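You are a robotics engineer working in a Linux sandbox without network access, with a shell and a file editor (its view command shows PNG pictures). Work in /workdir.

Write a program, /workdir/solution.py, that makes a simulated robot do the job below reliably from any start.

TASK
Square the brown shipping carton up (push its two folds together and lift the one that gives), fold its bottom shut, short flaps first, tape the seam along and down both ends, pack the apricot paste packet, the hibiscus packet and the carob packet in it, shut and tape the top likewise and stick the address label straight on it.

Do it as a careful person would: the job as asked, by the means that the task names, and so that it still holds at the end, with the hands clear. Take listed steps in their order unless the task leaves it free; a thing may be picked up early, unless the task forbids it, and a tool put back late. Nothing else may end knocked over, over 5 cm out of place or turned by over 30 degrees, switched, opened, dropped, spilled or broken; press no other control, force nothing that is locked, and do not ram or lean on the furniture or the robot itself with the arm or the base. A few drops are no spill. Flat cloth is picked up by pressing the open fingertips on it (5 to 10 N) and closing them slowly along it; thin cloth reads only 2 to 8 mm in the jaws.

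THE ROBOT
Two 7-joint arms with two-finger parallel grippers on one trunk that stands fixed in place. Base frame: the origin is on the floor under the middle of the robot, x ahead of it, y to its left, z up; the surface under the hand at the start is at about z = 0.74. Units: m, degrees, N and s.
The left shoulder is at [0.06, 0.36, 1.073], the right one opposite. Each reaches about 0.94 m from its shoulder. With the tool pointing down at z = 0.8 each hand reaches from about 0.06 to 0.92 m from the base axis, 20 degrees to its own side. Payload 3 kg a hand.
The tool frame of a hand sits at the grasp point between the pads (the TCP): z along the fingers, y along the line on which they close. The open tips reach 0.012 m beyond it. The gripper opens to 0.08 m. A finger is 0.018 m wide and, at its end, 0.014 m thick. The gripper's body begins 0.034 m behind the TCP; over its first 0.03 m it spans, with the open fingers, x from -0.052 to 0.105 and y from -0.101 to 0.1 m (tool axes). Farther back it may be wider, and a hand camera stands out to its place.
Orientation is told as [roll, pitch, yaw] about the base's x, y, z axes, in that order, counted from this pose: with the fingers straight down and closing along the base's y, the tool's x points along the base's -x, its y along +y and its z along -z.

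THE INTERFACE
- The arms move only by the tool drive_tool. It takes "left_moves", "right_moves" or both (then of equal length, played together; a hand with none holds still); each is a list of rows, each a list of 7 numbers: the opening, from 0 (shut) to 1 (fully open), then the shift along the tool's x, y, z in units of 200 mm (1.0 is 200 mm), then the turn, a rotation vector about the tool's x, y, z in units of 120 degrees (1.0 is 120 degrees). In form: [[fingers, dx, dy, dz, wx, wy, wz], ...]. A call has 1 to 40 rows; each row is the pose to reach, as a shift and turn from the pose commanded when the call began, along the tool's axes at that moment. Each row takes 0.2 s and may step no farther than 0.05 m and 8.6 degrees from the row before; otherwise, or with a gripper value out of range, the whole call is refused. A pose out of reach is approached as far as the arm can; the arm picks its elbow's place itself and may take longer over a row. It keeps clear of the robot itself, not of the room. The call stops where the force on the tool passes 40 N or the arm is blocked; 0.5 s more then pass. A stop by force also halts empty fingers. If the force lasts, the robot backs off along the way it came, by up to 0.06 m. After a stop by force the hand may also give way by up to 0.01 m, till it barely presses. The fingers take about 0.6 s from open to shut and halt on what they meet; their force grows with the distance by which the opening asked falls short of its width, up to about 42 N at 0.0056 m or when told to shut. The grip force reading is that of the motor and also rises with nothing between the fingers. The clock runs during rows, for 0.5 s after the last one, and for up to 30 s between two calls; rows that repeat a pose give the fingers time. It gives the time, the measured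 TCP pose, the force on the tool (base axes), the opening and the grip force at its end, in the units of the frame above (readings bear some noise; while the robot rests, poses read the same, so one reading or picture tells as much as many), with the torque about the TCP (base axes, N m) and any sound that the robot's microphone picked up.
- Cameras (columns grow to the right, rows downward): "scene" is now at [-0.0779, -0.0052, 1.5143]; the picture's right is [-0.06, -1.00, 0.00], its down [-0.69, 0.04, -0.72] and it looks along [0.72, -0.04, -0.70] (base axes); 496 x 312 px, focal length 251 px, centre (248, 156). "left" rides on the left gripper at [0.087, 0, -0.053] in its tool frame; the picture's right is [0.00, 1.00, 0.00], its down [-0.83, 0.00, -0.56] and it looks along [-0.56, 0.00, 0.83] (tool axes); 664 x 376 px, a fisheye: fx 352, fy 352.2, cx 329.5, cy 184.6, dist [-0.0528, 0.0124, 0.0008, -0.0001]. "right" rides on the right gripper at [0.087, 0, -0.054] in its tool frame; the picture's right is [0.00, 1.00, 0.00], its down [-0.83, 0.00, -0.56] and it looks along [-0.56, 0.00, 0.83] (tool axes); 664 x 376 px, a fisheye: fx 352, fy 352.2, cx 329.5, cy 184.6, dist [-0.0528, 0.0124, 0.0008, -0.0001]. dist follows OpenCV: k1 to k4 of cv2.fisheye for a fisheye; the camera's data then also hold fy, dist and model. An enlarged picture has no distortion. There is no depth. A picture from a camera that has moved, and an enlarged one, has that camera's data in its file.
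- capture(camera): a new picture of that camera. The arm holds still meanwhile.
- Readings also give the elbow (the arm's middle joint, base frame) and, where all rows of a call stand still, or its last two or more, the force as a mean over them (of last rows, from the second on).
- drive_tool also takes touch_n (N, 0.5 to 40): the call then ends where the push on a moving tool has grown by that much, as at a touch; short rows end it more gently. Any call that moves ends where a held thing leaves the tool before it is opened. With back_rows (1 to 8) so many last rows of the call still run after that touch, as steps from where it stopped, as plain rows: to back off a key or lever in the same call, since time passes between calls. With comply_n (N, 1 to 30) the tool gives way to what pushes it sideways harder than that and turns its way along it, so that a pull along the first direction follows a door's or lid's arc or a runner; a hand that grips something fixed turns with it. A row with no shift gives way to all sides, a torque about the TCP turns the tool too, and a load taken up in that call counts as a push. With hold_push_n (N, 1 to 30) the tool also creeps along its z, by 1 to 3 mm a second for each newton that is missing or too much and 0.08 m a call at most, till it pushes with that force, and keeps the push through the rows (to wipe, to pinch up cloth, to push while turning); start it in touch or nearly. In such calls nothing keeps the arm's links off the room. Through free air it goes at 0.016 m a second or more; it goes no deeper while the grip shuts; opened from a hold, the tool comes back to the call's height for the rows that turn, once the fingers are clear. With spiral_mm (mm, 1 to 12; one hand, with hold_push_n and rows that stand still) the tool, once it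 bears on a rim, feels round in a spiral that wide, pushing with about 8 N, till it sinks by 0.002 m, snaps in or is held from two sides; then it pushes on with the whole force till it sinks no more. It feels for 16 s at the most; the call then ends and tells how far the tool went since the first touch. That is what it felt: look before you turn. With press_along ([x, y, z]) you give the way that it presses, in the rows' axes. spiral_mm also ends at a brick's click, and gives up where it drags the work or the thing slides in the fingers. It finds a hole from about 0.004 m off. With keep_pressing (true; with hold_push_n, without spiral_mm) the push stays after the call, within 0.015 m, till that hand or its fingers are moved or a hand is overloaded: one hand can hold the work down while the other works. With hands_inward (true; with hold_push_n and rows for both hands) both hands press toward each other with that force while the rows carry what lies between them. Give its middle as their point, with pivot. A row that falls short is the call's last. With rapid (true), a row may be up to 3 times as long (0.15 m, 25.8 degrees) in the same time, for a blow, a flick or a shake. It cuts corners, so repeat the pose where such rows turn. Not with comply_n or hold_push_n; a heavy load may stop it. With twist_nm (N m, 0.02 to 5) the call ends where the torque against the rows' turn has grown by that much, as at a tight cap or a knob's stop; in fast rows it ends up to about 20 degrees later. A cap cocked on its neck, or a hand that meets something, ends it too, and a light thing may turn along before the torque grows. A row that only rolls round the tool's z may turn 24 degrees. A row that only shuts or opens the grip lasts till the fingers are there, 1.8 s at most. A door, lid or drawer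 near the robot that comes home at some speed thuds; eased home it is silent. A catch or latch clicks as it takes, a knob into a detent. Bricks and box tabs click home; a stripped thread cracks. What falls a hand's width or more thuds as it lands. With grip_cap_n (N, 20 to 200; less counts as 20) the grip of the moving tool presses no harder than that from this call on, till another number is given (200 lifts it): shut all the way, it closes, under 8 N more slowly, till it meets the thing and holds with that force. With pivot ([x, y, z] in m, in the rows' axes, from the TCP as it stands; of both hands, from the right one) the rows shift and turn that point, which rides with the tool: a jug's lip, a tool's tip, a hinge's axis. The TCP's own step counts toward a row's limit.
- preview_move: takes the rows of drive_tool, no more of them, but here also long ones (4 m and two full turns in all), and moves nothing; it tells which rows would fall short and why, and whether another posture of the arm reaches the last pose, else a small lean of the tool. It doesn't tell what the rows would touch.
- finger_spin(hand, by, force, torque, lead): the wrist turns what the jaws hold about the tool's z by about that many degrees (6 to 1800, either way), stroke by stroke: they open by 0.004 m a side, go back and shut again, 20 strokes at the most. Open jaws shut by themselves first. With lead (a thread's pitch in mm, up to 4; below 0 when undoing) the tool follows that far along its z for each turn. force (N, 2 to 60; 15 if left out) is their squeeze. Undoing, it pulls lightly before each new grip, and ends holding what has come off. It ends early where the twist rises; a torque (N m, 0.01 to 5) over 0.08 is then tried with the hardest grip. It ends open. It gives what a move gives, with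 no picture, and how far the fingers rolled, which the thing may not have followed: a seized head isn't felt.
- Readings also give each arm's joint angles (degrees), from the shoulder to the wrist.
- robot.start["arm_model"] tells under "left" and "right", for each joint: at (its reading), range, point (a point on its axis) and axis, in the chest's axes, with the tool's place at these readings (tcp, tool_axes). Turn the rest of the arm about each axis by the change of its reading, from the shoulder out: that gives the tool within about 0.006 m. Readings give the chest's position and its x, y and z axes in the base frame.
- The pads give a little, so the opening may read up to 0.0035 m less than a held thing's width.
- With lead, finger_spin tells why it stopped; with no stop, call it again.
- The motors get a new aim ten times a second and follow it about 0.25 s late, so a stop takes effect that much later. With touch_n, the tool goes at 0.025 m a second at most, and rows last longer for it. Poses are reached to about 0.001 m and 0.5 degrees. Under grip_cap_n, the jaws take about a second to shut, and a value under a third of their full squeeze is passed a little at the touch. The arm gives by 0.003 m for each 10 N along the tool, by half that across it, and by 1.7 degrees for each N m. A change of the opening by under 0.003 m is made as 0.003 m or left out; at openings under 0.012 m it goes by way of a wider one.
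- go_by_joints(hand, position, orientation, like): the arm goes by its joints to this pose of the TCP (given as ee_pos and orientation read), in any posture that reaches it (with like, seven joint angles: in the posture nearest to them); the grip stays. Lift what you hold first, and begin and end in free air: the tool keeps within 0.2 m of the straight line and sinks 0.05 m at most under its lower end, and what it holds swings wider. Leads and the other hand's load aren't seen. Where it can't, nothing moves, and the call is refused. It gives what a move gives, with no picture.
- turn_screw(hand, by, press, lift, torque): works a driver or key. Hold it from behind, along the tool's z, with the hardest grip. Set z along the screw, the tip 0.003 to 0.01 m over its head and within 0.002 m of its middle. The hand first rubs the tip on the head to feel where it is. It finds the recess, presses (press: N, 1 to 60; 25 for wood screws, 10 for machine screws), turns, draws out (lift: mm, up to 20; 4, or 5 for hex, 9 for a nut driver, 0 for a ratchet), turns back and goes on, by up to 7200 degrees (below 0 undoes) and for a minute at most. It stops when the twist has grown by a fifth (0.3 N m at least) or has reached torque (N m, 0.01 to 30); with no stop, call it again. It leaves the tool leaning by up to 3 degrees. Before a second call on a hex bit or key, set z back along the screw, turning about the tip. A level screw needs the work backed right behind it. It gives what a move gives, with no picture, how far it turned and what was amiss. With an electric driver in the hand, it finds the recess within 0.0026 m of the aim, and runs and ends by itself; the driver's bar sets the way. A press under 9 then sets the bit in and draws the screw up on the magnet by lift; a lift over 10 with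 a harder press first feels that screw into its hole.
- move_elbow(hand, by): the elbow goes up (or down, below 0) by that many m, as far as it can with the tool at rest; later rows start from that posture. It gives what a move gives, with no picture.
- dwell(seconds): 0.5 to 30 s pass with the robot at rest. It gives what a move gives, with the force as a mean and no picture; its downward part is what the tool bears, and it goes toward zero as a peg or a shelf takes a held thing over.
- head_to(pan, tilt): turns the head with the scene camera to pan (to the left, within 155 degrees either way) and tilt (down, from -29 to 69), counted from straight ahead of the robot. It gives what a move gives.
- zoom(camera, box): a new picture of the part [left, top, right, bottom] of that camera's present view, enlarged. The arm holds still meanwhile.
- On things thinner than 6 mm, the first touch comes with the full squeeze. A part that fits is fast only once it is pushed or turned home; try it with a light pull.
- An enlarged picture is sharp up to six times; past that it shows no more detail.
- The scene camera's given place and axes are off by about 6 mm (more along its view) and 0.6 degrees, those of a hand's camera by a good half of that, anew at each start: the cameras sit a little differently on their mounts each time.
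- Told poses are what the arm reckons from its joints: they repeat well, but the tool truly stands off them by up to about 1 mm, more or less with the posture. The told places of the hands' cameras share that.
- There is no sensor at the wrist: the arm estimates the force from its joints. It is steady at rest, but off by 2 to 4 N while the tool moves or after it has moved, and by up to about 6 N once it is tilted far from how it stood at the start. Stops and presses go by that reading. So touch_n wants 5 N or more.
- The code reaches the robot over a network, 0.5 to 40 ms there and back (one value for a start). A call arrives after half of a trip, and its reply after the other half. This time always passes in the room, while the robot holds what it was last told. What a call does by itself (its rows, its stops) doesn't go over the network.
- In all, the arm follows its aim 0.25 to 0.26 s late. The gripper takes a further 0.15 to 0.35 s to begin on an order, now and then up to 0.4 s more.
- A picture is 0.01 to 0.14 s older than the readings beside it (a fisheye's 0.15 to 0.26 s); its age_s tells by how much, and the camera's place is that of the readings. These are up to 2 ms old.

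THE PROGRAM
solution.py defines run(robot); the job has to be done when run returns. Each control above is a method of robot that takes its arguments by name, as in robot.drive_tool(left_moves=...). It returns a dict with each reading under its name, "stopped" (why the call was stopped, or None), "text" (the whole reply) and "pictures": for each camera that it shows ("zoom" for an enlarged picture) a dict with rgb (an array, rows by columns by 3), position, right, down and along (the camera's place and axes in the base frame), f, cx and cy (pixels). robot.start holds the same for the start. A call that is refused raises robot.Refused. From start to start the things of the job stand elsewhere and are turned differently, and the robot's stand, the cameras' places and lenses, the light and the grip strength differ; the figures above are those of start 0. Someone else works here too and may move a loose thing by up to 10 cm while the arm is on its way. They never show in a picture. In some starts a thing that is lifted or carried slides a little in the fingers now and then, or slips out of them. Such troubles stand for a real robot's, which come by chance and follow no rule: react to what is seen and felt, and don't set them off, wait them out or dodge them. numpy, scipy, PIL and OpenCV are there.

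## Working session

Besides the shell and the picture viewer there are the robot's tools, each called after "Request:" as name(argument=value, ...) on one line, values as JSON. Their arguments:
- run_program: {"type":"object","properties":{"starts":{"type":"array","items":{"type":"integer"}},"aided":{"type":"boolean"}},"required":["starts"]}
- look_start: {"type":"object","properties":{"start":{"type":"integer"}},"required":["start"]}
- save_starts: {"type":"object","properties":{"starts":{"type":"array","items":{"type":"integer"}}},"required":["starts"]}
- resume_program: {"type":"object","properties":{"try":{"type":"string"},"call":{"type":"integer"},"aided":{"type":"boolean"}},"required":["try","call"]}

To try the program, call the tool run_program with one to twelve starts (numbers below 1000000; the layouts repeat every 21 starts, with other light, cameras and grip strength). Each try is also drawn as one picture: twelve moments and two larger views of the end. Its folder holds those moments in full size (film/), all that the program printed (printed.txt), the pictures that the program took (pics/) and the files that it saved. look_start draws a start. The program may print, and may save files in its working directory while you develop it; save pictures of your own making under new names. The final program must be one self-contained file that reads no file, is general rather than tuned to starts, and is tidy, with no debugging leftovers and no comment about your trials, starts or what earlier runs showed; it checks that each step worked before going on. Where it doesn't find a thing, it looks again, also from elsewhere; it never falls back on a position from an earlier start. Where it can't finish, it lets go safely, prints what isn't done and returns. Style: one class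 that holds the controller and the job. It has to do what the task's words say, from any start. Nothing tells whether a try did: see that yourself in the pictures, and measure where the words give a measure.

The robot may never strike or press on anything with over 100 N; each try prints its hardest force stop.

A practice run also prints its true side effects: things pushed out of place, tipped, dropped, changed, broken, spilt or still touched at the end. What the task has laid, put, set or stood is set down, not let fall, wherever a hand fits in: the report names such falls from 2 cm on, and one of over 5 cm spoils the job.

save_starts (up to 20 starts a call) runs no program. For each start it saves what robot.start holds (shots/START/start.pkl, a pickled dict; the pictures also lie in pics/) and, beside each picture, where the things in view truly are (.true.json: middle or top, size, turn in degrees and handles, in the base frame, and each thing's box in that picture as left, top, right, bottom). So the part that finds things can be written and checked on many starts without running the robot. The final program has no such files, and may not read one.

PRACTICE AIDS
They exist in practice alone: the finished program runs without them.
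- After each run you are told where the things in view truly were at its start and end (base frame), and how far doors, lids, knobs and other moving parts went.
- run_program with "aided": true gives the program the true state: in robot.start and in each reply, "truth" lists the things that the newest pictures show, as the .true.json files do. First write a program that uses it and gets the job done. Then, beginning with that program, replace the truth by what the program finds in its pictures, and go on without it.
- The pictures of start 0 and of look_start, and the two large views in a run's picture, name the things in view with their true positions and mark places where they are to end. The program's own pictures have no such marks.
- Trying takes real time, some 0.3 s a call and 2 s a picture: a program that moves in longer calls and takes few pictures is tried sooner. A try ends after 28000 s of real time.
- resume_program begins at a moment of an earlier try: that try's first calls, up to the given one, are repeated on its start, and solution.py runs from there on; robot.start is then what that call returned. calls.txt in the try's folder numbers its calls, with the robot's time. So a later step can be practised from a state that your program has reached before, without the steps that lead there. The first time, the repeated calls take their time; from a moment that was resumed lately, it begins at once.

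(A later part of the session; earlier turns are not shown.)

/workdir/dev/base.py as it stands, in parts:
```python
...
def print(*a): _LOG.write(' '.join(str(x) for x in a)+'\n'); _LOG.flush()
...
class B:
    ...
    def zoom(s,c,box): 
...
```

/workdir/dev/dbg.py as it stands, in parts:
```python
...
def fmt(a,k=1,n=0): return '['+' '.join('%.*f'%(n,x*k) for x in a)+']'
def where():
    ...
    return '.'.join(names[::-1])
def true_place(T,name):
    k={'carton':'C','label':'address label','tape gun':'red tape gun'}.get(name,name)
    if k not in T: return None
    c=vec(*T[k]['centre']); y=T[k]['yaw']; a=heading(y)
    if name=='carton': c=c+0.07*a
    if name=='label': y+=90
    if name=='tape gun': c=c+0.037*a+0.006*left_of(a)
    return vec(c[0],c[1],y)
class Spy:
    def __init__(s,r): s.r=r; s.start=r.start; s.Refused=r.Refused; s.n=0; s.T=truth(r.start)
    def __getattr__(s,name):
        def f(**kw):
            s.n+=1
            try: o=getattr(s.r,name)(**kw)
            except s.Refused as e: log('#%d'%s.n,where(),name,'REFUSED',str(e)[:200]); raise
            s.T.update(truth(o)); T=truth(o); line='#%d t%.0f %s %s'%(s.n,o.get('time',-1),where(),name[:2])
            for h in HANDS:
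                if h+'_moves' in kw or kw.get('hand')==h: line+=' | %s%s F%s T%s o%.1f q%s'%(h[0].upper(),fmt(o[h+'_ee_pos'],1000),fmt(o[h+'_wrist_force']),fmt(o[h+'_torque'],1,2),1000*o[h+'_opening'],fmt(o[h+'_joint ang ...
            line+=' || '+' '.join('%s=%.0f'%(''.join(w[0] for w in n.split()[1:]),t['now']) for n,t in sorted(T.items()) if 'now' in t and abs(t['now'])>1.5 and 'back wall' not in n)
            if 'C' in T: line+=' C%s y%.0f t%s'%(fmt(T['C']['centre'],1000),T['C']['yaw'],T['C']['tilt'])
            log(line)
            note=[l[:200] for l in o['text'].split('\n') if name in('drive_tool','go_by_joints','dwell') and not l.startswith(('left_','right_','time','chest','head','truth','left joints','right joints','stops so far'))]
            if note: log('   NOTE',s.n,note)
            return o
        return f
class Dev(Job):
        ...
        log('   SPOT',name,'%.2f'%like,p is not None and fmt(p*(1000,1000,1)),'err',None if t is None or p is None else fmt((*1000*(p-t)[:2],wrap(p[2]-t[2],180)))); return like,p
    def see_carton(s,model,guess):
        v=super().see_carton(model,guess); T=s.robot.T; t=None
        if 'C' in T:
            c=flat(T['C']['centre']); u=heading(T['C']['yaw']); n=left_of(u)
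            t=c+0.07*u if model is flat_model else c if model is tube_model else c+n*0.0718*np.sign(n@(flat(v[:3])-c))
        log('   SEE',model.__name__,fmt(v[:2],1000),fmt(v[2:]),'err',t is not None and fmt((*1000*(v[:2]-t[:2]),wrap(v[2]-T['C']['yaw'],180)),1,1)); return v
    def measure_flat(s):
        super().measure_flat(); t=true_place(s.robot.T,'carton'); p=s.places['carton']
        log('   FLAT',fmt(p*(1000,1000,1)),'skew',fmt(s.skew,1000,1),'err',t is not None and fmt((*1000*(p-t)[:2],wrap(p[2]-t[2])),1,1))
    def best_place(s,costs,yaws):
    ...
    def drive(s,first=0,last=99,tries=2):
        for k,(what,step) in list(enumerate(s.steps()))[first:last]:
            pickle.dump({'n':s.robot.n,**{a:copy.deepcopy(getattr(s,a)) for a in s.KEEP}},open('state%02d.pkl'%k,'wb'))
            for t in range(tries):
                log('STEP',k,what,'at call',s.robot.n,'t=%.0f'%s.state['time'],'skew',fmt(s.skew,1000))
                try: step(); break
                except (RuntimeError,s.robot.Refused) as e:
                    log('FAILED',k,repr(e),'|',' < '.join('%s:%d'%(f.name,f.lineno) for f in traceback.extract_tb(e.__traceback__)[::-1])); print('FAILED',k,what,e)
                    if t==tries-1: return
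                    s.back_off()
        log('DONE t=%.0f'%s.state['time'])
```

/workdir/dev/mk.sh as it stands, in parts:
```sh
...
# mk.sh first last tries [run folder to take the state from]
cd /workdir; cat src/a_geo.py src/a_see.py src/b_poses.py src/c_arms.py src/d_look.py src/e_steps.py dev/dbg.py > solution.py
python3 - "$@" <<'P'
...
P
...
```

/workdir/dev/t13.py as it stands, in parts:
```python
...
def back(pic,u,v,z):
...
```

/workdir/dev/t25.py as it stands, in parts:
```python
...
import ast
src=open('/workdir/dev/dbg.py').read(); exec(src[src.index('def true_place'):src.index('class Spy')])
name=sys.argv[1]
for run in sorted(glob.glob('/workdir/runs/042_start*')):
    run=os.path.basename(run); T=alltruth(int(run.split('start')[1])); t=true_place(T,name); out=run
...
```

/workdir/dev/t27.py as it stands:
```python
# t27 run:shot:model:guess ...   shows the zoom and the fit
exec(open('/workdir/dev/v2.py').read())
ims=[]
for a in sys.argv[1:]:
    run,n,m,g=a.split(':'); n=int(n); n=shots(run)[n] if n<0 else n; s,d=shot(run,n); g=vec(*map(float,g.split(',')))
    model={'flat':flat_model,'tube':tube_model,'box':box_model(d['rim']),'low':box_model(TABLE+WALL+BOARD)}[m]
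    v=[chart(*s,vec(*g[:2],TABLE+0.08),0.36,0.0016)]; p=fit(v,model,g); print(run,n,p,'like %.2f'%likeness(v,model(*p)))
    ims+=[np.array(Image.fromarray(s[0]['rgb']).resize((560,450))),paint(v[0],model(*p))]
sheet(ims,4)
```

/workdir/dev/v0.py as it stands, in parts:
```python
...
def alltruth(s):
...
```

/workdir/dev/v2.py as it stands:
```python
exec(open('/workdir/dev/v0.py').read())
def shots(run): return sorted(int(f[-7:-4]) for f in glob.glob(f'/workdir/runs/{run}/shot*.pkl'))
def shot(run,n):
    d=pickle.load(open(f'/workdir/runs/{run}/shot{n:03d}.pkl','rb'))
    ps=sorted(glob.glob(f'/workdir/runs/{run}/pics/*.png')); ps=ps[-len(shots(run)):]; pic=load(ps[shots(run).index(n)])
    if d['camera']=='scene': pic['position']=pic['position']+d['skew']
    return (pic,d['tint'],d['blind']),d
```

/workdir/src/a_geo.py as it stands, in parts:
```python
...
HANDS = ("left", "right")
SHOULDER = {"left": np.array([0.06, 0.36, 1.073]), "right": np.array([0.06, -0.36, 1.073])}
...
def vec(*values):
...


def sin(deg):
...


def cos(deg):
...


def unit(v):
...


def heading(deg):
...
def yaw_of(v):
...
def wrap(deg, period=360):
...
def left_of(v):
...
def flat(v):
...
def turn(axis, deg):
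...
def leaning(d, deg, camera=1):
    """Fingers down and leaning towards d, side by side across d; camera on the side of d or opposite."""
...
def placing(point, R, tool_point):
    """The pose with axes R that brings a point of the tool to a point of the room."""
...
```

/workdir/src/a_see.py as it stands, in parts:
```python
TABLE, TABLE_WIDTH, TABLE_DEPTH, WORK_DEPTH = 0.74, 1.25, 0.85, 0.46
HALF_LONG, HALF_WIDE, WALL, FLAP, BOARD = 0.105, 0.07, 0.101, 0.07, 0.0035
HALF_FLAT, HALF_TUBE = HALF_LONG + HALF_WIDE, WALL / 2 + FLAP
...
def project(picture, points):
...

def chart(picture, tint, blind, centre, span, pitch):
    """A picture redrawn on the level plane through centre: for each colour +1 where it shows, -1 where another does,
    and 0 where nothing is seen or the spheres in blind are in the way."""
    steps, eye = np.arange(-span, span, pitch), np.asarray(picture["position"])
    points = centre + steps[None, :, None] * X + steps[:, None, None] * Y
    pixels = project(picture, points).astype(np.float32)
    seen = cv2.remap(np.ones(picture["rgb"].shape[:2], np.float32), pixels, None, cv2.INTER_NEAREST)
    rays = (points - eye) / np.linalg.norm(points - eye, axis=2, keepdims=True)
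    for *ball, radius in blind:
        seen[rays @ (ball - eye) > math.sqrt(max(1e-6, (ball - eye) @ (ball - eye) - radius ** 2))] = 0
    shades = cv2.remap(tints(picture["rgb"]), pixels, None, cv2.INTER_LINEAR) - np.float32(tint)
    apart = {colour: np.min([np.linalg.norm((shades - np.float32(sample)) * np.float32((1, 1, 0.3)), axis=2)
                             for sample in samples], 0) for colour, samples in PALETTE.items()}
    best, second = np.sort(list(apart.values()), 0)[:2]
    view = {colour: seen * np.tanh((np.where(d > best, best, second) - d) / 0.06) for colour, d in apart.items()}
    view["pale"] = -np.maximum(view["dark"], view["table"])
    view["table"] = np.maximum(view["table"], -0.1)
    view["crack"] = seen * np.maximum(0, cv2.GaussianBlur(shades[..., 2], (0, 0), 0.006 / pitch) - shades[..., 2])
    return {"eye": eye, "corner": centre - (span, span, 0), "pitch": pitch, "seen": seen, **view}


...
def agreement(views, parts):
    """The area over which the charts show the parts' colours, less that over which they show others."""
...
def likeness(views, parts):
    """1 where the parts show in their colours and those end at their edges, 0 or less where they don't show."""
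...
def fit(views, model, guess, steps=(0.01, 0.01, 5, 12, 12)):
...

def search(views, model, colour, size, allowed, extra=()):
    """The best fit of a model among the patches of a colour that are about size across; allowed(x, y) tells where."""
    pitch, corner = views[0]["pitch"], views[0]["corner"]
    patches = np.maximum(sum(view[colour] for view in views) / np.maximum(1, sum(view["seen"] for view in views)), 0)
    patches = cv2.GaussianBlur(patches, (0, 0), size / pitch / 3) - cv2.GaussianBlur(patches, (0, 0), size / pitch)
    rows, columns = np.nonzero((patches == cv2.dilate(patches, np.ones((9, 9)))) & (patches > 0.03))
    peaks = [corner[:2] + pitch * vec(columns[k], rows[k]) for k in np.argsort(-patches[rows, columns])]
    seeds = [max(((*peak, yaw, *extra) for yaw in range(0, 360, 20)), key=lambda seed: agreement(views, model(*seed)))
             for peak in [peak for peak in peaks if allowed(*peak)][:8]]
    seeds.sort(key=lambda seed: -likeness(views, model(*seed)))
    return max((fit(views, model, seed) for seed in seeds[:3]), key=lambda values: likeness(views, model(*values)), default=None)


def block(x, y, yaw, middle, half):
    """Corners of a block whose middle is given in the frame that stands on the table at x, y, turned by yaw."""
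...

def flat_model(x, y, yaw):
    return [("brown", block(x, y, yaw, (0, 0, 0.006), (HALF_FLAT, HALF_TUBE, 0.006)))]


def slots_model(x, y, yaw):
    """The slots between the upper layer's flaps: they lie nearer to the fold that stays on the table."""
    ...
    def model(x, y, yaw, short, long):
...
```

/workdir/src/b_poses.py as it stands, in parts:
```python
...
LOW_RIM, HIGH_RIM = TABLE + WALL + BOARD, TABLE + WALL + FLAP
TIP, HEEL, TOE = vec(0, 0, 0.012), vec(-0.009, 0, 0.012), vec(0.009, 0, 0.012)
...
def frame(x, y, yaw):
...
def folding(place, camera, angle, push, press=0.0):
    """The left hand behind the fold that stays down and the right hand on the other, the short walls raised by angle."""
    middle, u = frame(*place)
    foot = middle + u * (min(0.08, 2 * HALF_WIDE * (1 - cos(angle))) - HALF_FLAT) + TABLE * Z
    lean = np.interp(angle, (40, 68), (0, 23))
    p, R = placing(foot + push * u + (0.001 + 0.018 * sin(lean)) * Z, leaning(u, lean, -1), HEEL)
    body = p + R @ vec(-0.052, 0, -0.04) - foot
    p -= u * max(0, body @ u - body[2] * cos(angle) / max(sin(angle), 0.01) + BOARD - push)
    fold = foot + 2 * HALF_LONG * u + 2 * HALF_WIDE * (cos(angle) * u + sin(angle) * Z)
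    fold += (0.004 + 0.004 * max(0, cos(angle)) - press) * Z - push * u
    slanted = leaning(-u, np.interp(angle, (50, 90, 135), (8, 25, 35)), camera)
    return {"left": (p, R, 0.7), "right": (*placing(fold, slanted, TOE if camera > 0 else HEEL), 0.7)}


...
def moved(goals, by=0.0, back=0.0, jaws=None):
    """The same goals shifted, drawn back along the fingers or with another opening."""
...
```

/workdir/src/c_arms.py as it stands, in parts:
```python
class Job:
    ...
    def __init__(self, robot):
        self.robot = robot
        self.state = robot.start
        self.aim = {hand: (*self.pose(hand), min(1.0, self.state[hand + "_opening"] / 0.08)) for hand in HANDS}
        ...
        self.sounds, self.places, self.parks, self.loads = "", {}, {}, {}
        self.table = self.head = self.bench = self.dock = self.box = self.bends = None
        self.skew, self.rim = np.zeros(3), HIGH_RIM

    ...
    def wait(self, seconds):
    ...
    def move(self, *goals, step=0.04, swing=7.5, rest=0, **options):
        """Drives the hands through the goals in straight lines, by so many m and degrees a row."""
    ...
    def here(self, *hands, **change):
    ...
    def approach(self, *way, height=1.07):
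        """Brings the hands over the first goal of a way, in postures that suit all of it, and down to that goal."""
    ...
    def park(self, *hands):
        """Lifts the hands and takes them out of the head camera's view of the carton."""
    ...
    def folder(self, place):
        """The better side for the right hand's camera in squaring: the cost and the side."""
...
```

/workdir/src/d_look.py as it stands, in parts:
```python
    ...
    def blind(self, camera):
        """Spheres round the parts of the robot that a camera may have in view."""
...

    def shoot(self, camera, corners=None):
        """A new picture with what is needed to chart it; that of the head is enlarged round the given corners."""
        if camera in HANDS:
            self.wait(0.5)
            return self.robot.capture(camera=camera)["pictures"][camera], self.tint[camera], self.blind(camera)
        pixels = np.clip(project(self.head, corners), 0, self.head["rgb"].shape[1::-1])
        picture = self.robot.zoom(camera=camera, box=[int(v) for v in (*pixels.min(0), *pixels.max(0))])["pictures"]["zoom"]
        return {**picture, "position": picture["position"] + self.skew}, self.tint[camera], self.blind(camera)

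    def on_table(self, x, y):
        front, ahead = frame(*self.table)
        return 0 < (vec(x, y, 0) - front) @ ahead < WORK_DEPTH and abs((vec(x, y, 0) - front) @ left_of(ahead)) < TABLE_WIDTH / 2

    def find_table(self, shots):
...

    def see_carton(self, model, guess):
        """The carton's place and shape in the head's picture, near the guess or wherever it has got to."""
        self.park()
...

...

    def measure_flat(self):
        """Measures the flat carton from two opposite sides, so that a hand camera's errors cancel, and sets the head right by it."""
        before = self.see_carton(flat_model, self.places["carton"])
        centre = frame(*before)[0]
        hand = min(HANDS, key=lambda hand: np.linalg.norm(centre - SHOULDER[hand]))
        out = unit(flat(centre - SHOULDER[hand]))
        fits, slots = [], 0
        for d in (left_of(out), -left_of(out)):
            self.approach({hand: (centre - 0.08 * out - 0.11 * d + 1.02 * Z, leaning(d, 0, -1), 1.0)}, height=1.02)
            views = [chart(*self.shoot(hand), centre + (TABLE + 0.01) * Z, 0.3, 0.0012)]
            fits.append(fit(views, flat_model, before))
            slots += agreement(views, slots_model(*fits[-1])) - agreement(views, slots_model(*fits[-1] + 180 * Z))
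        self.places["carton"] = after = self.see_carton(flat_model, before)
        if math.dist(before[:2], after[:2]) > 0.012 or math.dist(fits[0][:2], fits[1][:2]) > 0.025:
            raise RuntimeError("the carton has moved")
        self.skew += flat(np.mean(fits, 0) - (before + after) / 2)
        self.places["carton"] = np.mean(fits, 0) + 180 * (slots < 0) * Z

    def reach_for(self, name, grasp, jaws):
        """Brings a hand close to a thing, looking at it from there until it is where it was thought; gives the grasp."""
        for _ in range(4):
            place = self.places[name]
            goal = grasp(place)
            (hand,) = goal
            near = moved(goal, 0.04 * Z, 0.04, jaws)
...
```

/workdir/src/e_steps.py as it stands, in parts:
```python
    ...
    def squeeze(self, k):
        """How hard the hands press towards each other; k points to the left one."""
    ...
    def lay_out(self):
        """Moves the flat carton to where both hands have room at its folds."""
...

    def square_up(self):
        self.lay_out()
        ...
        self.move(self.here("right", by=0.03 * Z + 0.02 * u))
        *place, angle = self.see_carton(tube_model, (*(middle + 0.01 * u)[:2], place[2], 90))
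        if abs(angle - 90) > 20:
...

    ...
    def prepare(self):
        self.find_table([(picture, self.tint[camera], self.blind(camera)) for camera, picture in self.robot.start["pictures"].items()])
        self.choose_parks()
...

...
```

View /workdir/tmp/a.png

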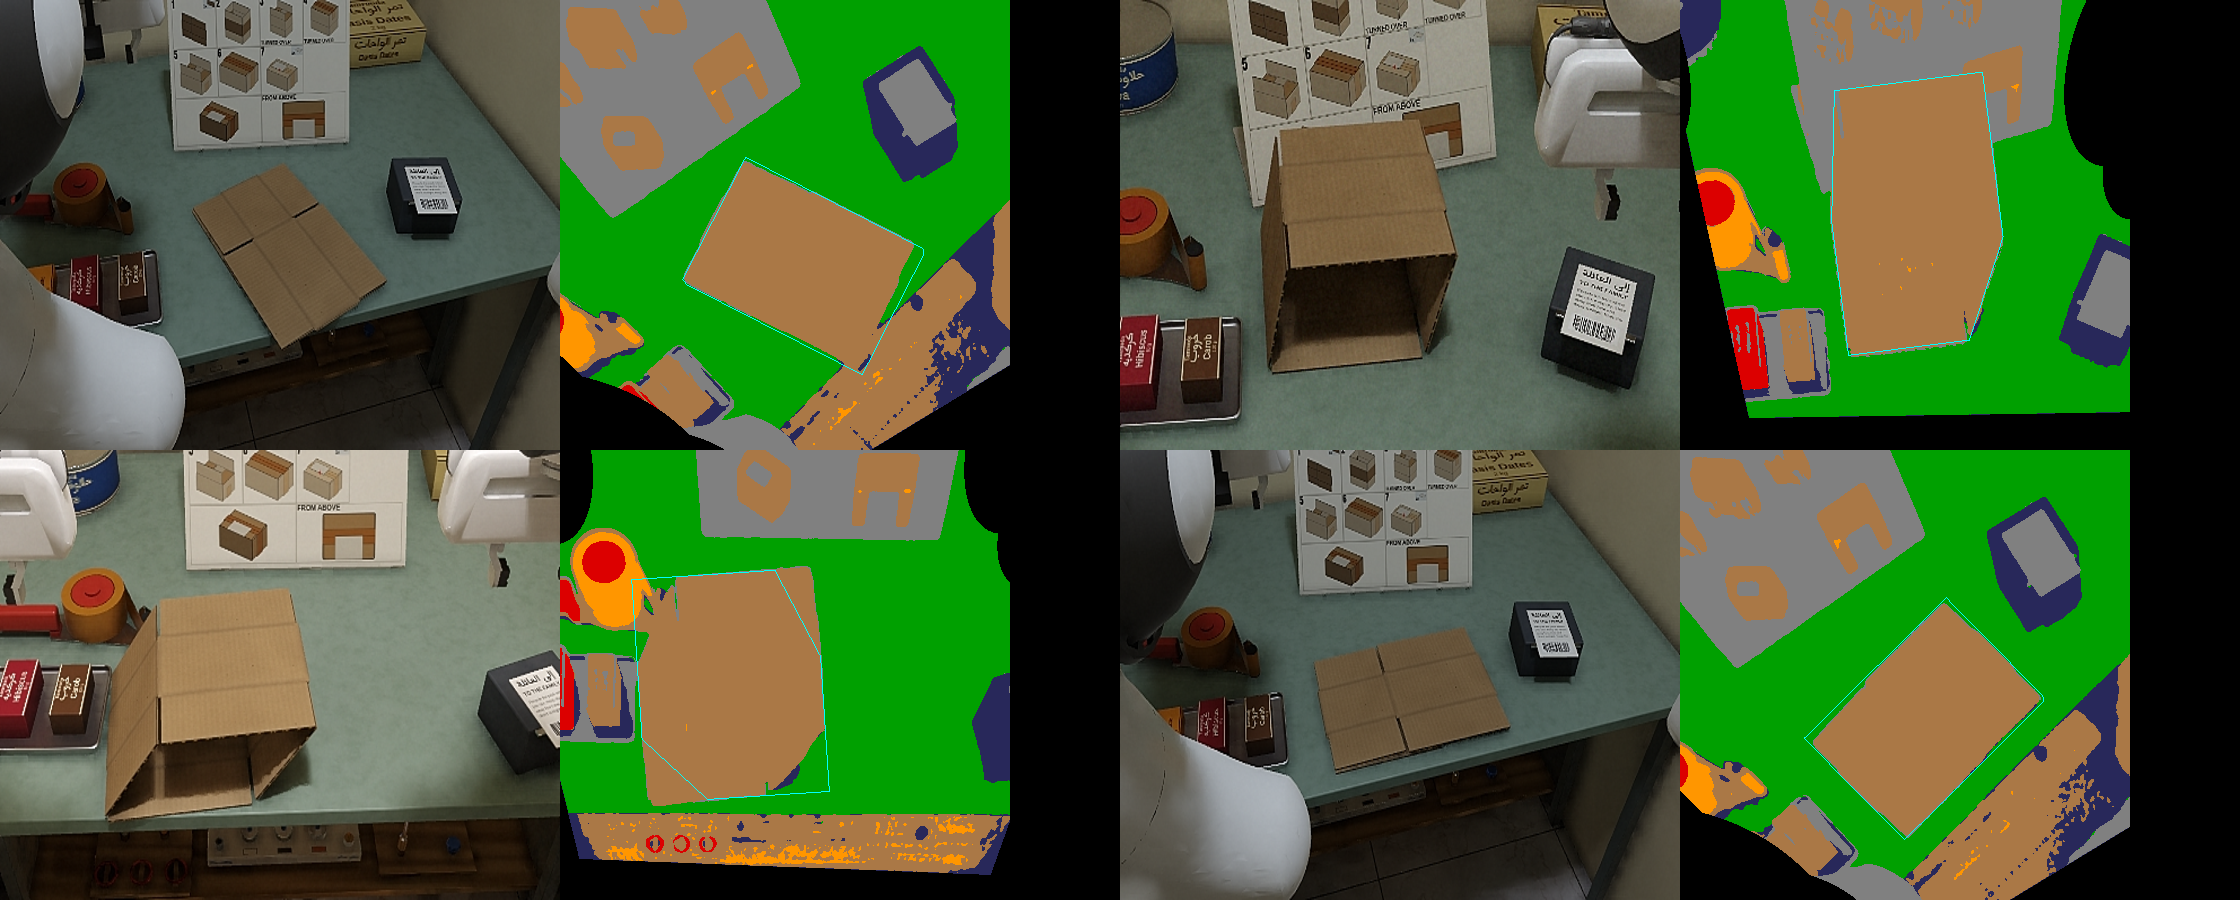

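```bash
cd /workdir && cat > dev/ed.py <<'E'
def sub(p,a,b):
    p='/workdir/'+p; s=open(p).read(); assert s.count(a)==1,(p,a,s.count(a)); open(p,'w').write(s.replace(a,b))
def redef(p,name,new):
    """replace a def (method or function) by new text"""
    import re
    p='/workdir/'+p; s=open(p).read(); m=re.search(r'^( *)def %s\(.*?(?=^\n+(?:\1)?\S|\Z)'%name,s,re.S|re.M)
    L=s.split('\n'); i=s[:m.start()].count('\n'); ind=len(m.group(1)); j=i+1
    while j<len(L) and (not L[j].strip() or len(L[j])-len(L[j].lstrip())>ind): j+=1
    while not L[j-1].strip(): j-=1
    open(p,'w').write('\n'.join(L[:i]+(new.strip('\n').split('\n') if new else [])+L[j+(not new):]))
E
python3 - <<'E'
exec(open('/workdir/dev/ed.py').read())
sub('src/a_see.py','def chart(picture, tint, blind, centre, span, pitch):','def chart(picture, tint, blind, table, centre, span, pitch):')
sub('src/a_see.py','''and 0 where nothing is seen or the spheres in blind are in the way."""''','''and 0 where nothing is seen, the spheres in blind are in the way or the view passes in front of the table."""''')
sub('src/a_see.py','''    shades = cv2.remap(''','''    if table is not None:
        seen[(eye + rays * (TABLE - eye[2]) / rays[..., 2:] - table) @ heading(table[2]) < -0.01] = 0
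    shades = cv2.remap(''')
sub('src/a_see.py','def search(views, model, colour, size, allowed, extra=()):','def search(views, model, colour, size, allowed, yaws=range(0, 360, 20), extra=()):')
sub('src/a_see.py','for yaw in range(0, 360, 20)), key','for yaw in yaws), key')
sub('src/a_see.py','''def flat_model(x, y, yaw):
    return [("brown", block(x, y, yaw, (0, 0, 0.006), (HALF_FLAT, HALF_TUBE, 0.006)))]''','''def flat_model(x, y, yaw, raised=0.0):
    return [("brown", block(x, y, yaw, (0, 0, 0.006 + raised), (HALF_FLAT, HALF_TUBE, 0.006)))]''')
sub('src/c_arms.py','self.skew, self.rim = np.zeros(3), HIGH_RIM','self.skew, self.rim = (np.eye(3), np.zeros(3)), HIGH_RIM')
redef('src/d_look.py','shoot','''
    def shoot(self, camera, corners=None):
        """A new picture with what is needed to chart it; that of the head is enlarged round the given corners."""
        if camera in HANDS:
            self.wait(0.5)
            picture = self.robot.capture(camera=camera)["pictures"][camera]
        else:
            pixels = np.clip(project(self.head, corners), 0, self.head["rgb"].shape[1::-1])
            picture = self.robot.zoom(camera=camera, box=[int(v) for v in (*pixels.min(0), *pixels.max(0))])["pictures"]["zoom"]
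            picture = {**picture, **{key: self.skew[0] @ picture[key] for key in ("position", "right", "down", "along")}}
            picture["position"] += self.skew[1]
        return picture, self.tint[camera], self.blind(camera), self.table
''')
sub('src/e_steps.py','self.blind(camera)) for camera, picture in','self.blind(camera), None) for camera, picture in')
redef('src/d_look.py','see_carton','''
    def see_carton(self, model, *guesses):
        """The carton's place and shape in the head's picture, near one of the guesses or wherever it has got to."""
        self.park()
        x, y, yaw, *shape = guesses[0]
        shot = self.shoot("scene", block(x, y, 0, (0, 0, 0.12), (0.24, 0.28, 0.12)))
        views = [chart(*shot, vec(x, y, TABLE + 0.08), 0.36, 0.0016)]
        views[0]["brown"] = cv2.GaussianBlur(views[0]["brown"], (0, 0), 1.5)
        fits = [fit(views, model, guess) for guess in guesses]
        if max(likeness(views, model(*values)) for values in fits) < 0.7:
            fits.append(search(views, model, "brown", 0.2, self.on_table, yaw + vec(-24, -12, 0, 12, 24), shape))
        values = max((values for values in fits if values is not None), key=lambda values: agreement(views, model(*values)))
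        if likeness(views, model(*values)) < 0.55:
            raise RuntimeError("the carton does not have the shape that it should")
        return values
''')
redef('src/d_look.py','measure_flat','''
    def measure_flat(self):
        """Measures the flat carton from two opposite sides, so that a hand camera's errors cancel, and sets the head right by it."""
        self.skew = np.eye(3), np.zeros(3)
        before = self.see_carton(flat_model, (*self.places["carton"], 0))
        centre, place = frame(*before[:3])[0], before[:3]
        hand = min(HANDS, key=lambda hand: np.linalg.norm(centre - SHOULDER[hand]))
        out = unit(flat(centre - SHOULDER[hand]))
        fits, slots = [], 0
        for d in (left_of(out), -left_of(out)):
            self.approach({hand: (centre - 0.08 * out - 0.11 * d + 1.02 * Z, leaning(d, 0, -1), 1.0)}, height=1.02)
            views = [chart(*self.shoot(hand), centre + (TABLE + 0.01) * Z, 0.3, 0.0012)]
            views[0]["brown"] = cv2.GaussianBlur(views[0]["brown"], (0, 0), 2)
            fits.append(fit(views, flat_model, place))
            slots += agreement(views, slots_model(*fits[-1])) - agreement(views, slots_model(*fits[-1] + 180 * Z))
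        after = self.see_carton(flat_model, before)
        seen, true = (before + after) / 2, np.mean(fits, 0)
        self.places["carton"] = after[:3]
        if max(math.dist(*(values[:2] - values[3] * unit(flat(centre))[:2] * -0.9 for values in (before, after))), 0) > 0.012 or math.dist(fits[0][:2], fits[1][:2]) > 0.025:
            raise RuntimeError("the carton has moved")
        spin = turn(Z, true[2] - seen[2])
        self.skew = spin, flat(true) + TABLE * Z - spin @ (flat(seen) + (TABLE + seen[3]) * Z)
        self.places["carton"] = true + 180 * (slots < 0) * Z
''')
E
grep -n "def fit" -A2 src/a_see.py
```

```text
107:def fit(views, model, guess, steps=(0.01, 0.01, 5, 12, 12)):
108-    return descend(lambda *values: -agreement(views, model(*values)), vec(*guess), steps[:len(guess)])
109-
```

```bash
cd /workdir && python3 - <<'E'
exec(open('/workdir/dev/ed.py').read())
sub('src/a_see.py','''def flat_model(x, y, yaw, raised=0.0):
    return [("brown", block(x, y, yaw, (0, 0, 0.006 + raised), (HALF_FLAT, HALF_TUBE, 0.006)))]''','''def flat_model(x, y, yaw, raised_mm=0.0):
    return [("brown", block(x, y, yaw, (0, 0, 0.006 + raised_mm / 1000), (HALF_FLAT, HALF_TUBE, 0.006)))]''')
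redef('src/d_look.py','measure_flat','''
    def measure_flat(self):
        """Measures the flat carton from two opposite sides, so that a hand camera's errors cancel, and sets the head right by it."""
        self.skew = np.eye(3), np.zeros(3)
        before = self.see_carton(flat_model, self.places["carton"])
        centre = frame(*before)[0]
        hand = min(HANDS, key=lambda hand: np.linalg.norm(centre - SHOULDER[hand]))
        out = unit(flat(centre - SHOULDER[hand]))
        fits, slots = [], 0
        for d in (left_of(out), -left_of(out)):
            self.approach({hand: (centre - 0.08 * out - 0.11 * d + 1.02 * Z, leaning(d, 0, -1), 1.0)}, height=1.02)
            views = [chart(*self.shoot(hand), centre + (TABLE + 0.01) * Z, 0.3, 0.0012, blur=2)]
            fits.append(fit(views, flat_model, before))
            slots += agreement(views, slots_model(*fits[-1])) - agreement(views, slots_model(*fits[-1] + 180 * Z))
        self.places["carton"] = after = self.see_carton(flat_model, before)
        if math.dist(before[:2], after[:2]) > 0.012 or math.dist(fits[0][:2], fits[1][:2]) > 0.025:
            raise RuntimeError("the carton has moved")
        seen, true = self.see_carton(flat_model, (*after, 0)), np.mean(fits, 0)
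        spin = turn(Z, true[2] - seen[2])
        self.skew = spin, flat(true) - spin @ flat(seen) - Z * seen[3] / 1000
        self.places["carton"] = true + 180 * (slots < 0) * Z
''')
sub('src/d_look.py','''0.36, 0.0016)]
        views[0]["brown"] = cv2.GaussianBlur(views[0]["brown"], (0, 0), 1.5)
''','''0.36, 0.0016, blur=1.5)]
''')
sub('src/a_see.py','centre, span, pitch):\n    """A picture','centre, span, pitch, blur=0.1):\n    """A picture')
sub('src/a_see.py','''view = {colour: seen * np.tanh((np.where(d > best, best, second) - d) / 0.06) for colour, d in apart.items()}''',
'''view = {colour: seen * cv2.GaussianBlur(np.tanh((np.where(d > best, best, second) - d) / 0.06), (0, 0), blur) for colour, d in apart.items()}''')
sub('dev/v2.py',"""    if d['camera']=='scene': pic['position']=pic['position']+d['skew']
    return (pic,d['tint'],d['blind']),d""","""    if d['camera']=='scene':
        R,t=d['skew'] if len(d['skew'])==2 else (np.eye(3),d['skew'])
        for k in ('position','right','down','along'): pic[k]=R@pic[k]
        pic['position']=pic['position']+t
    return (pic,d['tint'],d['blind'],d['table']),d""")
sub('dev/t27.py','0.36,0.0016)]','0.36,0.0016,1.5)]')
sub('dev/dbg.py',"def see_carton(s,model,guess):\n        v=super().see_carton(model,guess)","def see_carton(s,model,*guess):\n        v=super().see_carton(model,*guess)")
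sub('dev/dbg.py',"fmt(s.skew,1000,1)","fmt(s.skew[1]+s.skew[0]@flat(p)-flat(p),1000,1),'%.1f'%yaw_of(s.skew[0][:,0])")
sub('dev/dbg.py',",'skew',fmt(s.skew,1000))",")")
E
cat > dev/t28.py <<'E'
exec(open('/workdir/dev/v2.py').read())
src=open('/workdir/dev/dbg.py').read(); exec(src[src.index('def true_place'):src.index('class Spy')])
for run in sorted(glob.glob('/workdir/runs/042_start*')):
    run=os.path.basename(run); T=alltruth(int(run.split('start')[1])); t=true_place(T,'carton'); out=run; F=[]
    for n in shots(run):
        s,d=shot(run,n)
        if 'measure' not in d['where']: continue
        if d['camera']=='scene':
            v=[chart(*s,vec(*t[:2],TABLE+0.08),0.36,0.0016,1.5)]; p=fit(v,flat_model,t); p=fit(v,flat_model,(*p,0))
            out+=' | s %.2f %3.0f %3.0f %4.1f dz%3.0f'%(likeness(v,flat_model(*p)),*(1000*(p[:3]-t)[:2]),wrap(p[2]-t[2]),p[3])
        else:
            v=[chart(*s,vec(*t[:2],TABLE+0.01),0.3,0.0012,2)]; p=fit(v,flat_model,t); F.append(p); q=fit(v,flat_model,(*p,0))
            out+=' | h %.2f %3.0f %3.0f %4.1f dz%3.0f sl%4.0f'%(likeness(v,flat_model(*p)),*(1000*(p-t)[:2]),wrap(p[2]-t[2]),q[3],1e6*(agreement(v,slots_model(*p))-agreement(v,slots_model(*p+180*Z))))
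    e=np.mean(F,0)-t; print(out,'| mean u %.1f n %.1f'%(1000*flat(e)@heading(t[2]),1000*flat(e)@heading(t[2]+90)))
E
python3 dev/t28.py; python3 dev/t27.py 044_start4:-1:flat:0.62,0.38,-117
```

```text
042_start0 | s 0.74  16  -2  0.7 dz-13 | h 0.71  -3 -11  1.3 dz-13 sl 114 | h 0.87  -2   3  1.1 dz-10 sl 359 | s 0.75  16  -2  0.7 dz-13 | mean u 3.9 n -3.0
042_start1 | s 0.79   4   5  0.0 dz-21 | h 0.81  -1  -3  0.4 dz -1 sl 405 | h 0.85   3   3 -0.6 dz -4 sl 437 | s 0.81   3   4  0.0 dz-20 | mean u 1.0 n -0.7
042_start10 | s 0.74  28   3  1.8 dz-11 | h 0.83  -3 -10  0.4 dz -9 sl  -3 | h 0.85   3   4  0.6 dz -4 sl 399 | s 0.76  26   3  1.8 dz-10 | mean u 2.9 n -0.9
042_start16 | s 0.77  18   5  0.9 dz  0 | h 0.85  -0  -8  0.6 dz-10 sl 266 | h 0.83   1   5 -0.8 dz -5 sl 261 | s 0.78  17   5  0.9 dz  1 | mean u 1.6 n -1.1
042_start2 | s 0.74  16   8  1.5 dz -6 | h 0.80   5  -8 -0.9 dz -4 sl 267 | h 0.74  -5   5  0.3 dz -1 sl 377 | s 0.74  16   7  1.4 dz -5 | mean u 1.5 n 0.3
042_start3 | s 0.73  25  -8  1.3 dz -7 | h 0.84   2  -9 -0.4 dz -7 sl 359 | h 0.80  -6   5  0.6 dz -5 sl 445 | s 0.74  25  -8  1.3 dz -6 | mean u 2.3 n -2.0
042_start4 | s 0.80  17   6  1.2 dz-30 | h 0.79   5  -5  0.9 dz -0 sl 364 | h 0.76  -0   6 -0.0 dz  2 sl 389 | s 0.77  20   7  1.1 dz-33 | mean u 1.0 n 2.1
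042_start5 | s 0.74  27  -7  0.2 dz-22 | h 0.74  -3 -14  0.4 dz-12 sl  20 | h 0.86  -5   3  0.2 dz -9 sl 414 | s 0.74  26  -7  0.2 dz-22 | mean u 5.5 n -4.5
042_start6 | s 0.74  14 -11  0.6 dz-23 | h 0.76  -1 -11 -1.0 dz-15 sl   7 | h 0.81  -8   4  0.0 dz-13 sl 332 | s 0.74  14 -11  0.6 dz-23 | mean u 4.1 n -4.1
042_start7 | s 0.73  25  -2  0.8 dz-16 | h 0.81   4 -14 -0.6 dz -6 sl  95 | h 0.83  -4   9  0.3 dz -3 sl 349 | s 0.73  25  -3  0.8 dz-16 | mean u 2.3 n -0.0
042_start8 | s 0.80  13  -8  0.5 dz-26 | h 0.77   3  -7  0.8 dz -7 sl 196 | h 0.86  -4   1  0.4 dz -6 sl 392 | s 0.79  14  -8  0.5 dz-26 | mean u 2.3 n -1.6
042_start9 | s 0.77  11  -0  0.6 dz -7 | h 0.83  -1 -12 -1.6 dz-15 sl  36 | h 0.84  -8  -0  0.7 dz-13 sl 320 | s 0.78  11  -0  0.6 dz -6 | mean u 7.2 n -3.3
044_start4 40 [   0.622    0.381 -116.65 ] like 0.81
```

```bash
cd /workdir && cat > dev/t29.py <<'E'
exec(open('/workdir/dev/v2.py').read())
src=open('/workdir/dev/dbg.py').read(); exec(src[src.index('def true_place'):src.index('class Spy')])
acc={}
for run in sorted(glob.glob('/workdir/runs/042_start*')):
    run=os.path.basename(run); T=alltruth(int(run.split('start')[1])); t=true_place(T,'carton')
    for n in shots(run):
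        s,d=shot(run,n)
        if 'measure' not in d['where']: continue
        v=chart(*s,vec(*t[:2],0.751),0.3,0.001); g=np.arange(-220,220)*0.001
        P=flat(t)+g[None,:,None]*heading(t[2])+g[:,None,None]*heading(t[2]+90); px=((P-v['corner'])[...,:2]/0.001).astype(np.float32)
        k=d['camera']=='scene'
        if k: 
            p=fit([v],flat_model,t); p[2]=t[2]+wrap(p[2]-t[2]); P=flat(p)+g[None,:,None]*heading(p[2])+g[:,None,None]*heading(p[2]+90); px=((P-v['corner'])[...,:2]/0.001).astype(np.float32)
        a=acc.setdefault(k,[0,0]); a[0]=a[0]+cv2.remap(v['brown'],px,None,cv2.INTER_LINEAR); a[1]=a[1]+cv2.remap(v['seen'],px,None,cv2.INTER_LINEAR)
for k,(b,w) in acc.items():
    m=b/np.maximum(w,1)
    def ext(line): i=np.nonzero(line>0)[0]; return int(i.min()-220),int(i.max()-219)
    print('head' if k else 'hand','along u at n=',{n:ext(m[220+n-8:220+n+8].mean(0)) for n in (-95,0,95)})
    print('     along n at u=',{u:ext(m[:,220+u-8:220+u+8].mean(1)) for u in (-140,-80,20,140)})
E
python3 dev/t29.py
```

```text
head along u at n= {-95: (-174, 172), 0: (-176, 177), 95: (-171, 174)}
     along n at u= {-140: (-128, 117), -80: (-128, 118), 20: (-128, 122), 140: (-127, 121)}
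hand along u at n= {-95: (-165, 172), 0: (-170, 175), 95: (-166, 171)}
     along n at u= {-140: (-206, 115), -80: (-119, 116), 20: (-122, 120), 140: (-122, 120)}
```

```bash
cd /workdir && python3 - <<'E'
exec(open('/workdir/dev/ed.py').read())
sub('src/a_see.py','''    return [("brown", block(x, y, yaw, (0, 0, 0.006 + raised_mm / 1000), (HALF_FLAT, HALF_TUBE, 0.006)))]''',
'''    return [("brown", block(x, y, yaw, (0, 0, 0.006 + raised_mm / 1000), (*half, 0.006)))
            for half in ((HALF_FLAT, WALL / 2), (HALF_FLAT - 0.005, HALF_TUBE - 0.001))]''')
redef('src/a_see.py','tube_model','''
def run_in(angle):
    """How far the fold that stays down is pushed along the table while the short walls rise by angle."""
    return min(0.08, 2 * HALF_WIDE * (1 - cos(angle)))


def tube_model(x, y, yaw, angle):
    """x, y, yaw: the place of the flat carton from which the tube would have been raised."""
    bottom = block(x, y, yaw, (run_in(angle) - HALF_WIDE, 0, 0), (HALF_LONG + 0.002, HALF_TUBE - 0.001, 0))
    return [("brown", np.vstack([bottom, bottom + 2 * HALF_WIDE * (heading(yaw) * cos(angle) + Z * sin(angle)) + 2 * BOARD * Z]))]
''')
sub('src/b_poses.py','(min(0.08, 2 * HALF_WIDE * (1 - cos(angle))) - HALF_FLAT)','(run_in(angle) - HALF_FLAT)')
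sub('src/b_poses.py','''    fold += (0.004 + 0.004 * max(0, cos(angle)) - press) * Z - push * u
    slanted = leaning(-u, np.interp(angle, (50, 90, 135), (8, 25, 35)), camera)
    return {"left": (p, R, 0.7), "right": (*placing(fold, slanted, TOE if camera > 0 else HEEL), 0.7)}''',
'''    fold += (0.0015 + 0.004 * max(0, cos(angle)) - press) * Z + (np.interp(angle, (60, 88), (0.018, -0.003)) - push) * u
    slanted = leaning(-u, np.interp(angle, (60, 90, 135), (8, 20, 35)), camera)
    return {"left": (p, R, 0.7), "right": (*placing(fold, slanted, HEEL if camera > 0 else TOE), 0.7)}''')
redef('src/e_steps.py','square_up','''
    def see_tube(self):
        """Measures the carton at any stage of being squared up and gives the angle of its short walls."""
        *place, angle = self.see_carton(tube_model, *((*self.places["carton"], angle) for angle in (85, 45, 5)))
        self.places["carton"] = vec(*place)
        return angle

    def squeeze_folds(self, fold, u):
        """Pushes the folds together until the one that gives can be lifted, and tells how far that took."""
        free, push = self.squeeze(-u), 0.008
        for _ in range(6):
            self.move(fold(0, push), step=0.004)
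            missing = 30 - self.squeeze(-u) + free
            if missing < 2:
                return push
            push += min(0.006, 0.00045 * missing)
        raise RuntimeError("the hands did not meet the carton's folds")

    def square_up(self):
        """Raises the short walls and bends them well past upright, as they spring back."""
        start = self.see_tube()
        if start < 12:
            start = 0
            self.lay_out()
        place = self.places["carton"]
        fold, u = functools.partial(folding, place, self.folder(place)[1]), heading(place[2])
        self.approach(moved(fold(start, -0.014), 0.04 * Z), fold(60, 0))
        self.move(fold(start, -0.012), step=0.012)
        push = 0 if start else self.squeeze_folds(fold, u)
        arc = ((4, 1), (7, 0.94), (11, 0.7), (15, 0.47), (20, 0.3), (30, 0.18), *((angle, 0) for angle in (40, 50, 60, 68, 75, 80, 85, 90)))
        self.move(*(fold(angle, max(0.002, share * push), np.interp(angle, (50, 60, 75, 85), (0, 0.002, 0.002, 0.008)))
                    for angle, share in arc if angle > min(start, 84)), step=0.006)
        self.move(self.here("left", by=0.05 * Z - 0.03 * u), self.here("left", by=0.22 * Z - 0.13 * u))
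        self.move(*({"right": fold(angle, 0.002, 0.008 - (angle - 90) / 9000)["right"]} for angle in range(95, 141, 5)), step=0.008)
        self.wait(6)
        self.move(*({"right": fold(angle, 0, -0.001)["right"]} for angle in range(130, 79, -10)), step=0.012)
        self.move(self.here("right", by=0.03 * Z + 0.02 * u))
        angle = self.see_tube()
        if abs(angle - 90) > 14:
            raise RuntimeError("the carton did not stay square")
        middle, u = frame(*self.places["carton"])
        self.box = vec(*(middle + u * (run_in(angle) - HALF_WIDE * (1 - cos(angle))))[:2], yaw_of(-u))
''')
sub('dev/dbg.py',"c if model is tube_model else","c+u*(0.07-run_in(v[3])) if model is tube_model else")
E
dev/mk.sh 0 99 1; python3 dev/t28.py | cut -c1-200
```

```text
042_start0 | s 0.76   6  -2  0.7 dz -3 | h 0.72  -2  -9  0.6 dz -9 sl 204 | h 0.87  -2   1  1.0 dz -6 sl 356 | s 0.75   6  -2  0.7 dz -3 | mean u 3.7 n -2.3
042_start1 | s 0.81  -6   0  0.3 dz-11 | h 0.74  -0  -2  0.6 dz  3 sl 404 | h 0.80   4   3 -0.5 dz  0 sl 437 | s 0.82  -6   0  0.1 dz-10 | mean u 1.6 n -0.9
042_start10 | s 0.76  16   6  1.7 dz -0 | h 0.84  -4  -6  0.5 dz -4 sl 362 | h 0.80   3   3  0.6 dz -0 sl 400 | s 0.76  16   6  1.7 dz  0 | mean u 1.3 n -0.8
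042_start16 | s 0.77   8   1  1.1 dz 10 | h 0.85  -2  -7  0.8 dz -6 sl 292 | h 0.81   2   4 -0.8 dz -2 sl 262 | s 0.76   8   1  1.1 dz 10 | mean u 1.5 n -1.1
042_start2 | s 0.74   7   9  1.6 dz  3 | h 0.73   5  -7 -0.4 dz  0 sl 352 | h 0.61  -5   4  0.6 dz  3 sl 380 | s 0.75   6   8  1.5 dz  4 | mean u 1.3 n 0.3
042_start3 | s 0.74  16  -7  1.3 dz  2 | h 0.81   1  -7 -0.4 dz -3 sl 464 | h 0.76  -6   3  0.8 dz -1 sl 445 | s 0.74  16  -7  1.3 dz  2 | mean u 2.1 n -2.1
042_start4 | s 0.82   5  -0  1.0 dz-17 | h 0.68   4  -5  1.1 dz  4 sl 371 | h 0.65   1   6 -0.6 dz  5 sl 391 | s 0.84   1  -3  1.3 dz-13 | mean u 1.4 n 2.1
042_start5 | s 0.76  14  -5  0.1 dz-11 | h 0.74  -2 -11 -0.0 dz -9 sl 221 | h 0.87  -4   1 -0.1 dz -5 sl 416 | s 0.76  14  -5  0.3 dz-11 | mean u 4.9 n -3.9
042_start6 | s 0.73   5 -10  0.6 dz-14 | h 0.78  -1  -8 -0.6 dz-12 sl 197 | h 0.82  -7   1 -0.2 dz-10 sl 346 | s 0.75   4 -10  0.6 dz-13 | mean u 3.8 n -3.8
042_start7 | s 0.76  13  -1  0.8 dz -5 | h 0.78   4 -12 -0.7 dz -3 sl 213 | h 0.76  -4   8  0.4 dz  1 sl 349 | s 0.76  12  -1  0.6 dz -5 | mean u 2.0 n 0.0
042_start8 | s 0.82  -1  -6  0.4 dz-12 | h 0.75   2  -5  0.9 dz -3 sl 333 | h 0.82  -4  -0  0.2 dz -1 sl 392 | s 0.81   1  -6  0.5 dz-14 | mean u 2.1 n -1.8
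042_start9 | s 0.77   2   0  0.6 dz  2 | h 0.86   0  -9 -0.9 dz-12 sl 165 | h 0.87  -7  -2  0.2 dz -9 sl 319 | s 0.77   3   1  0.6 dz  2 | mean u 6.3 n -2.0
```

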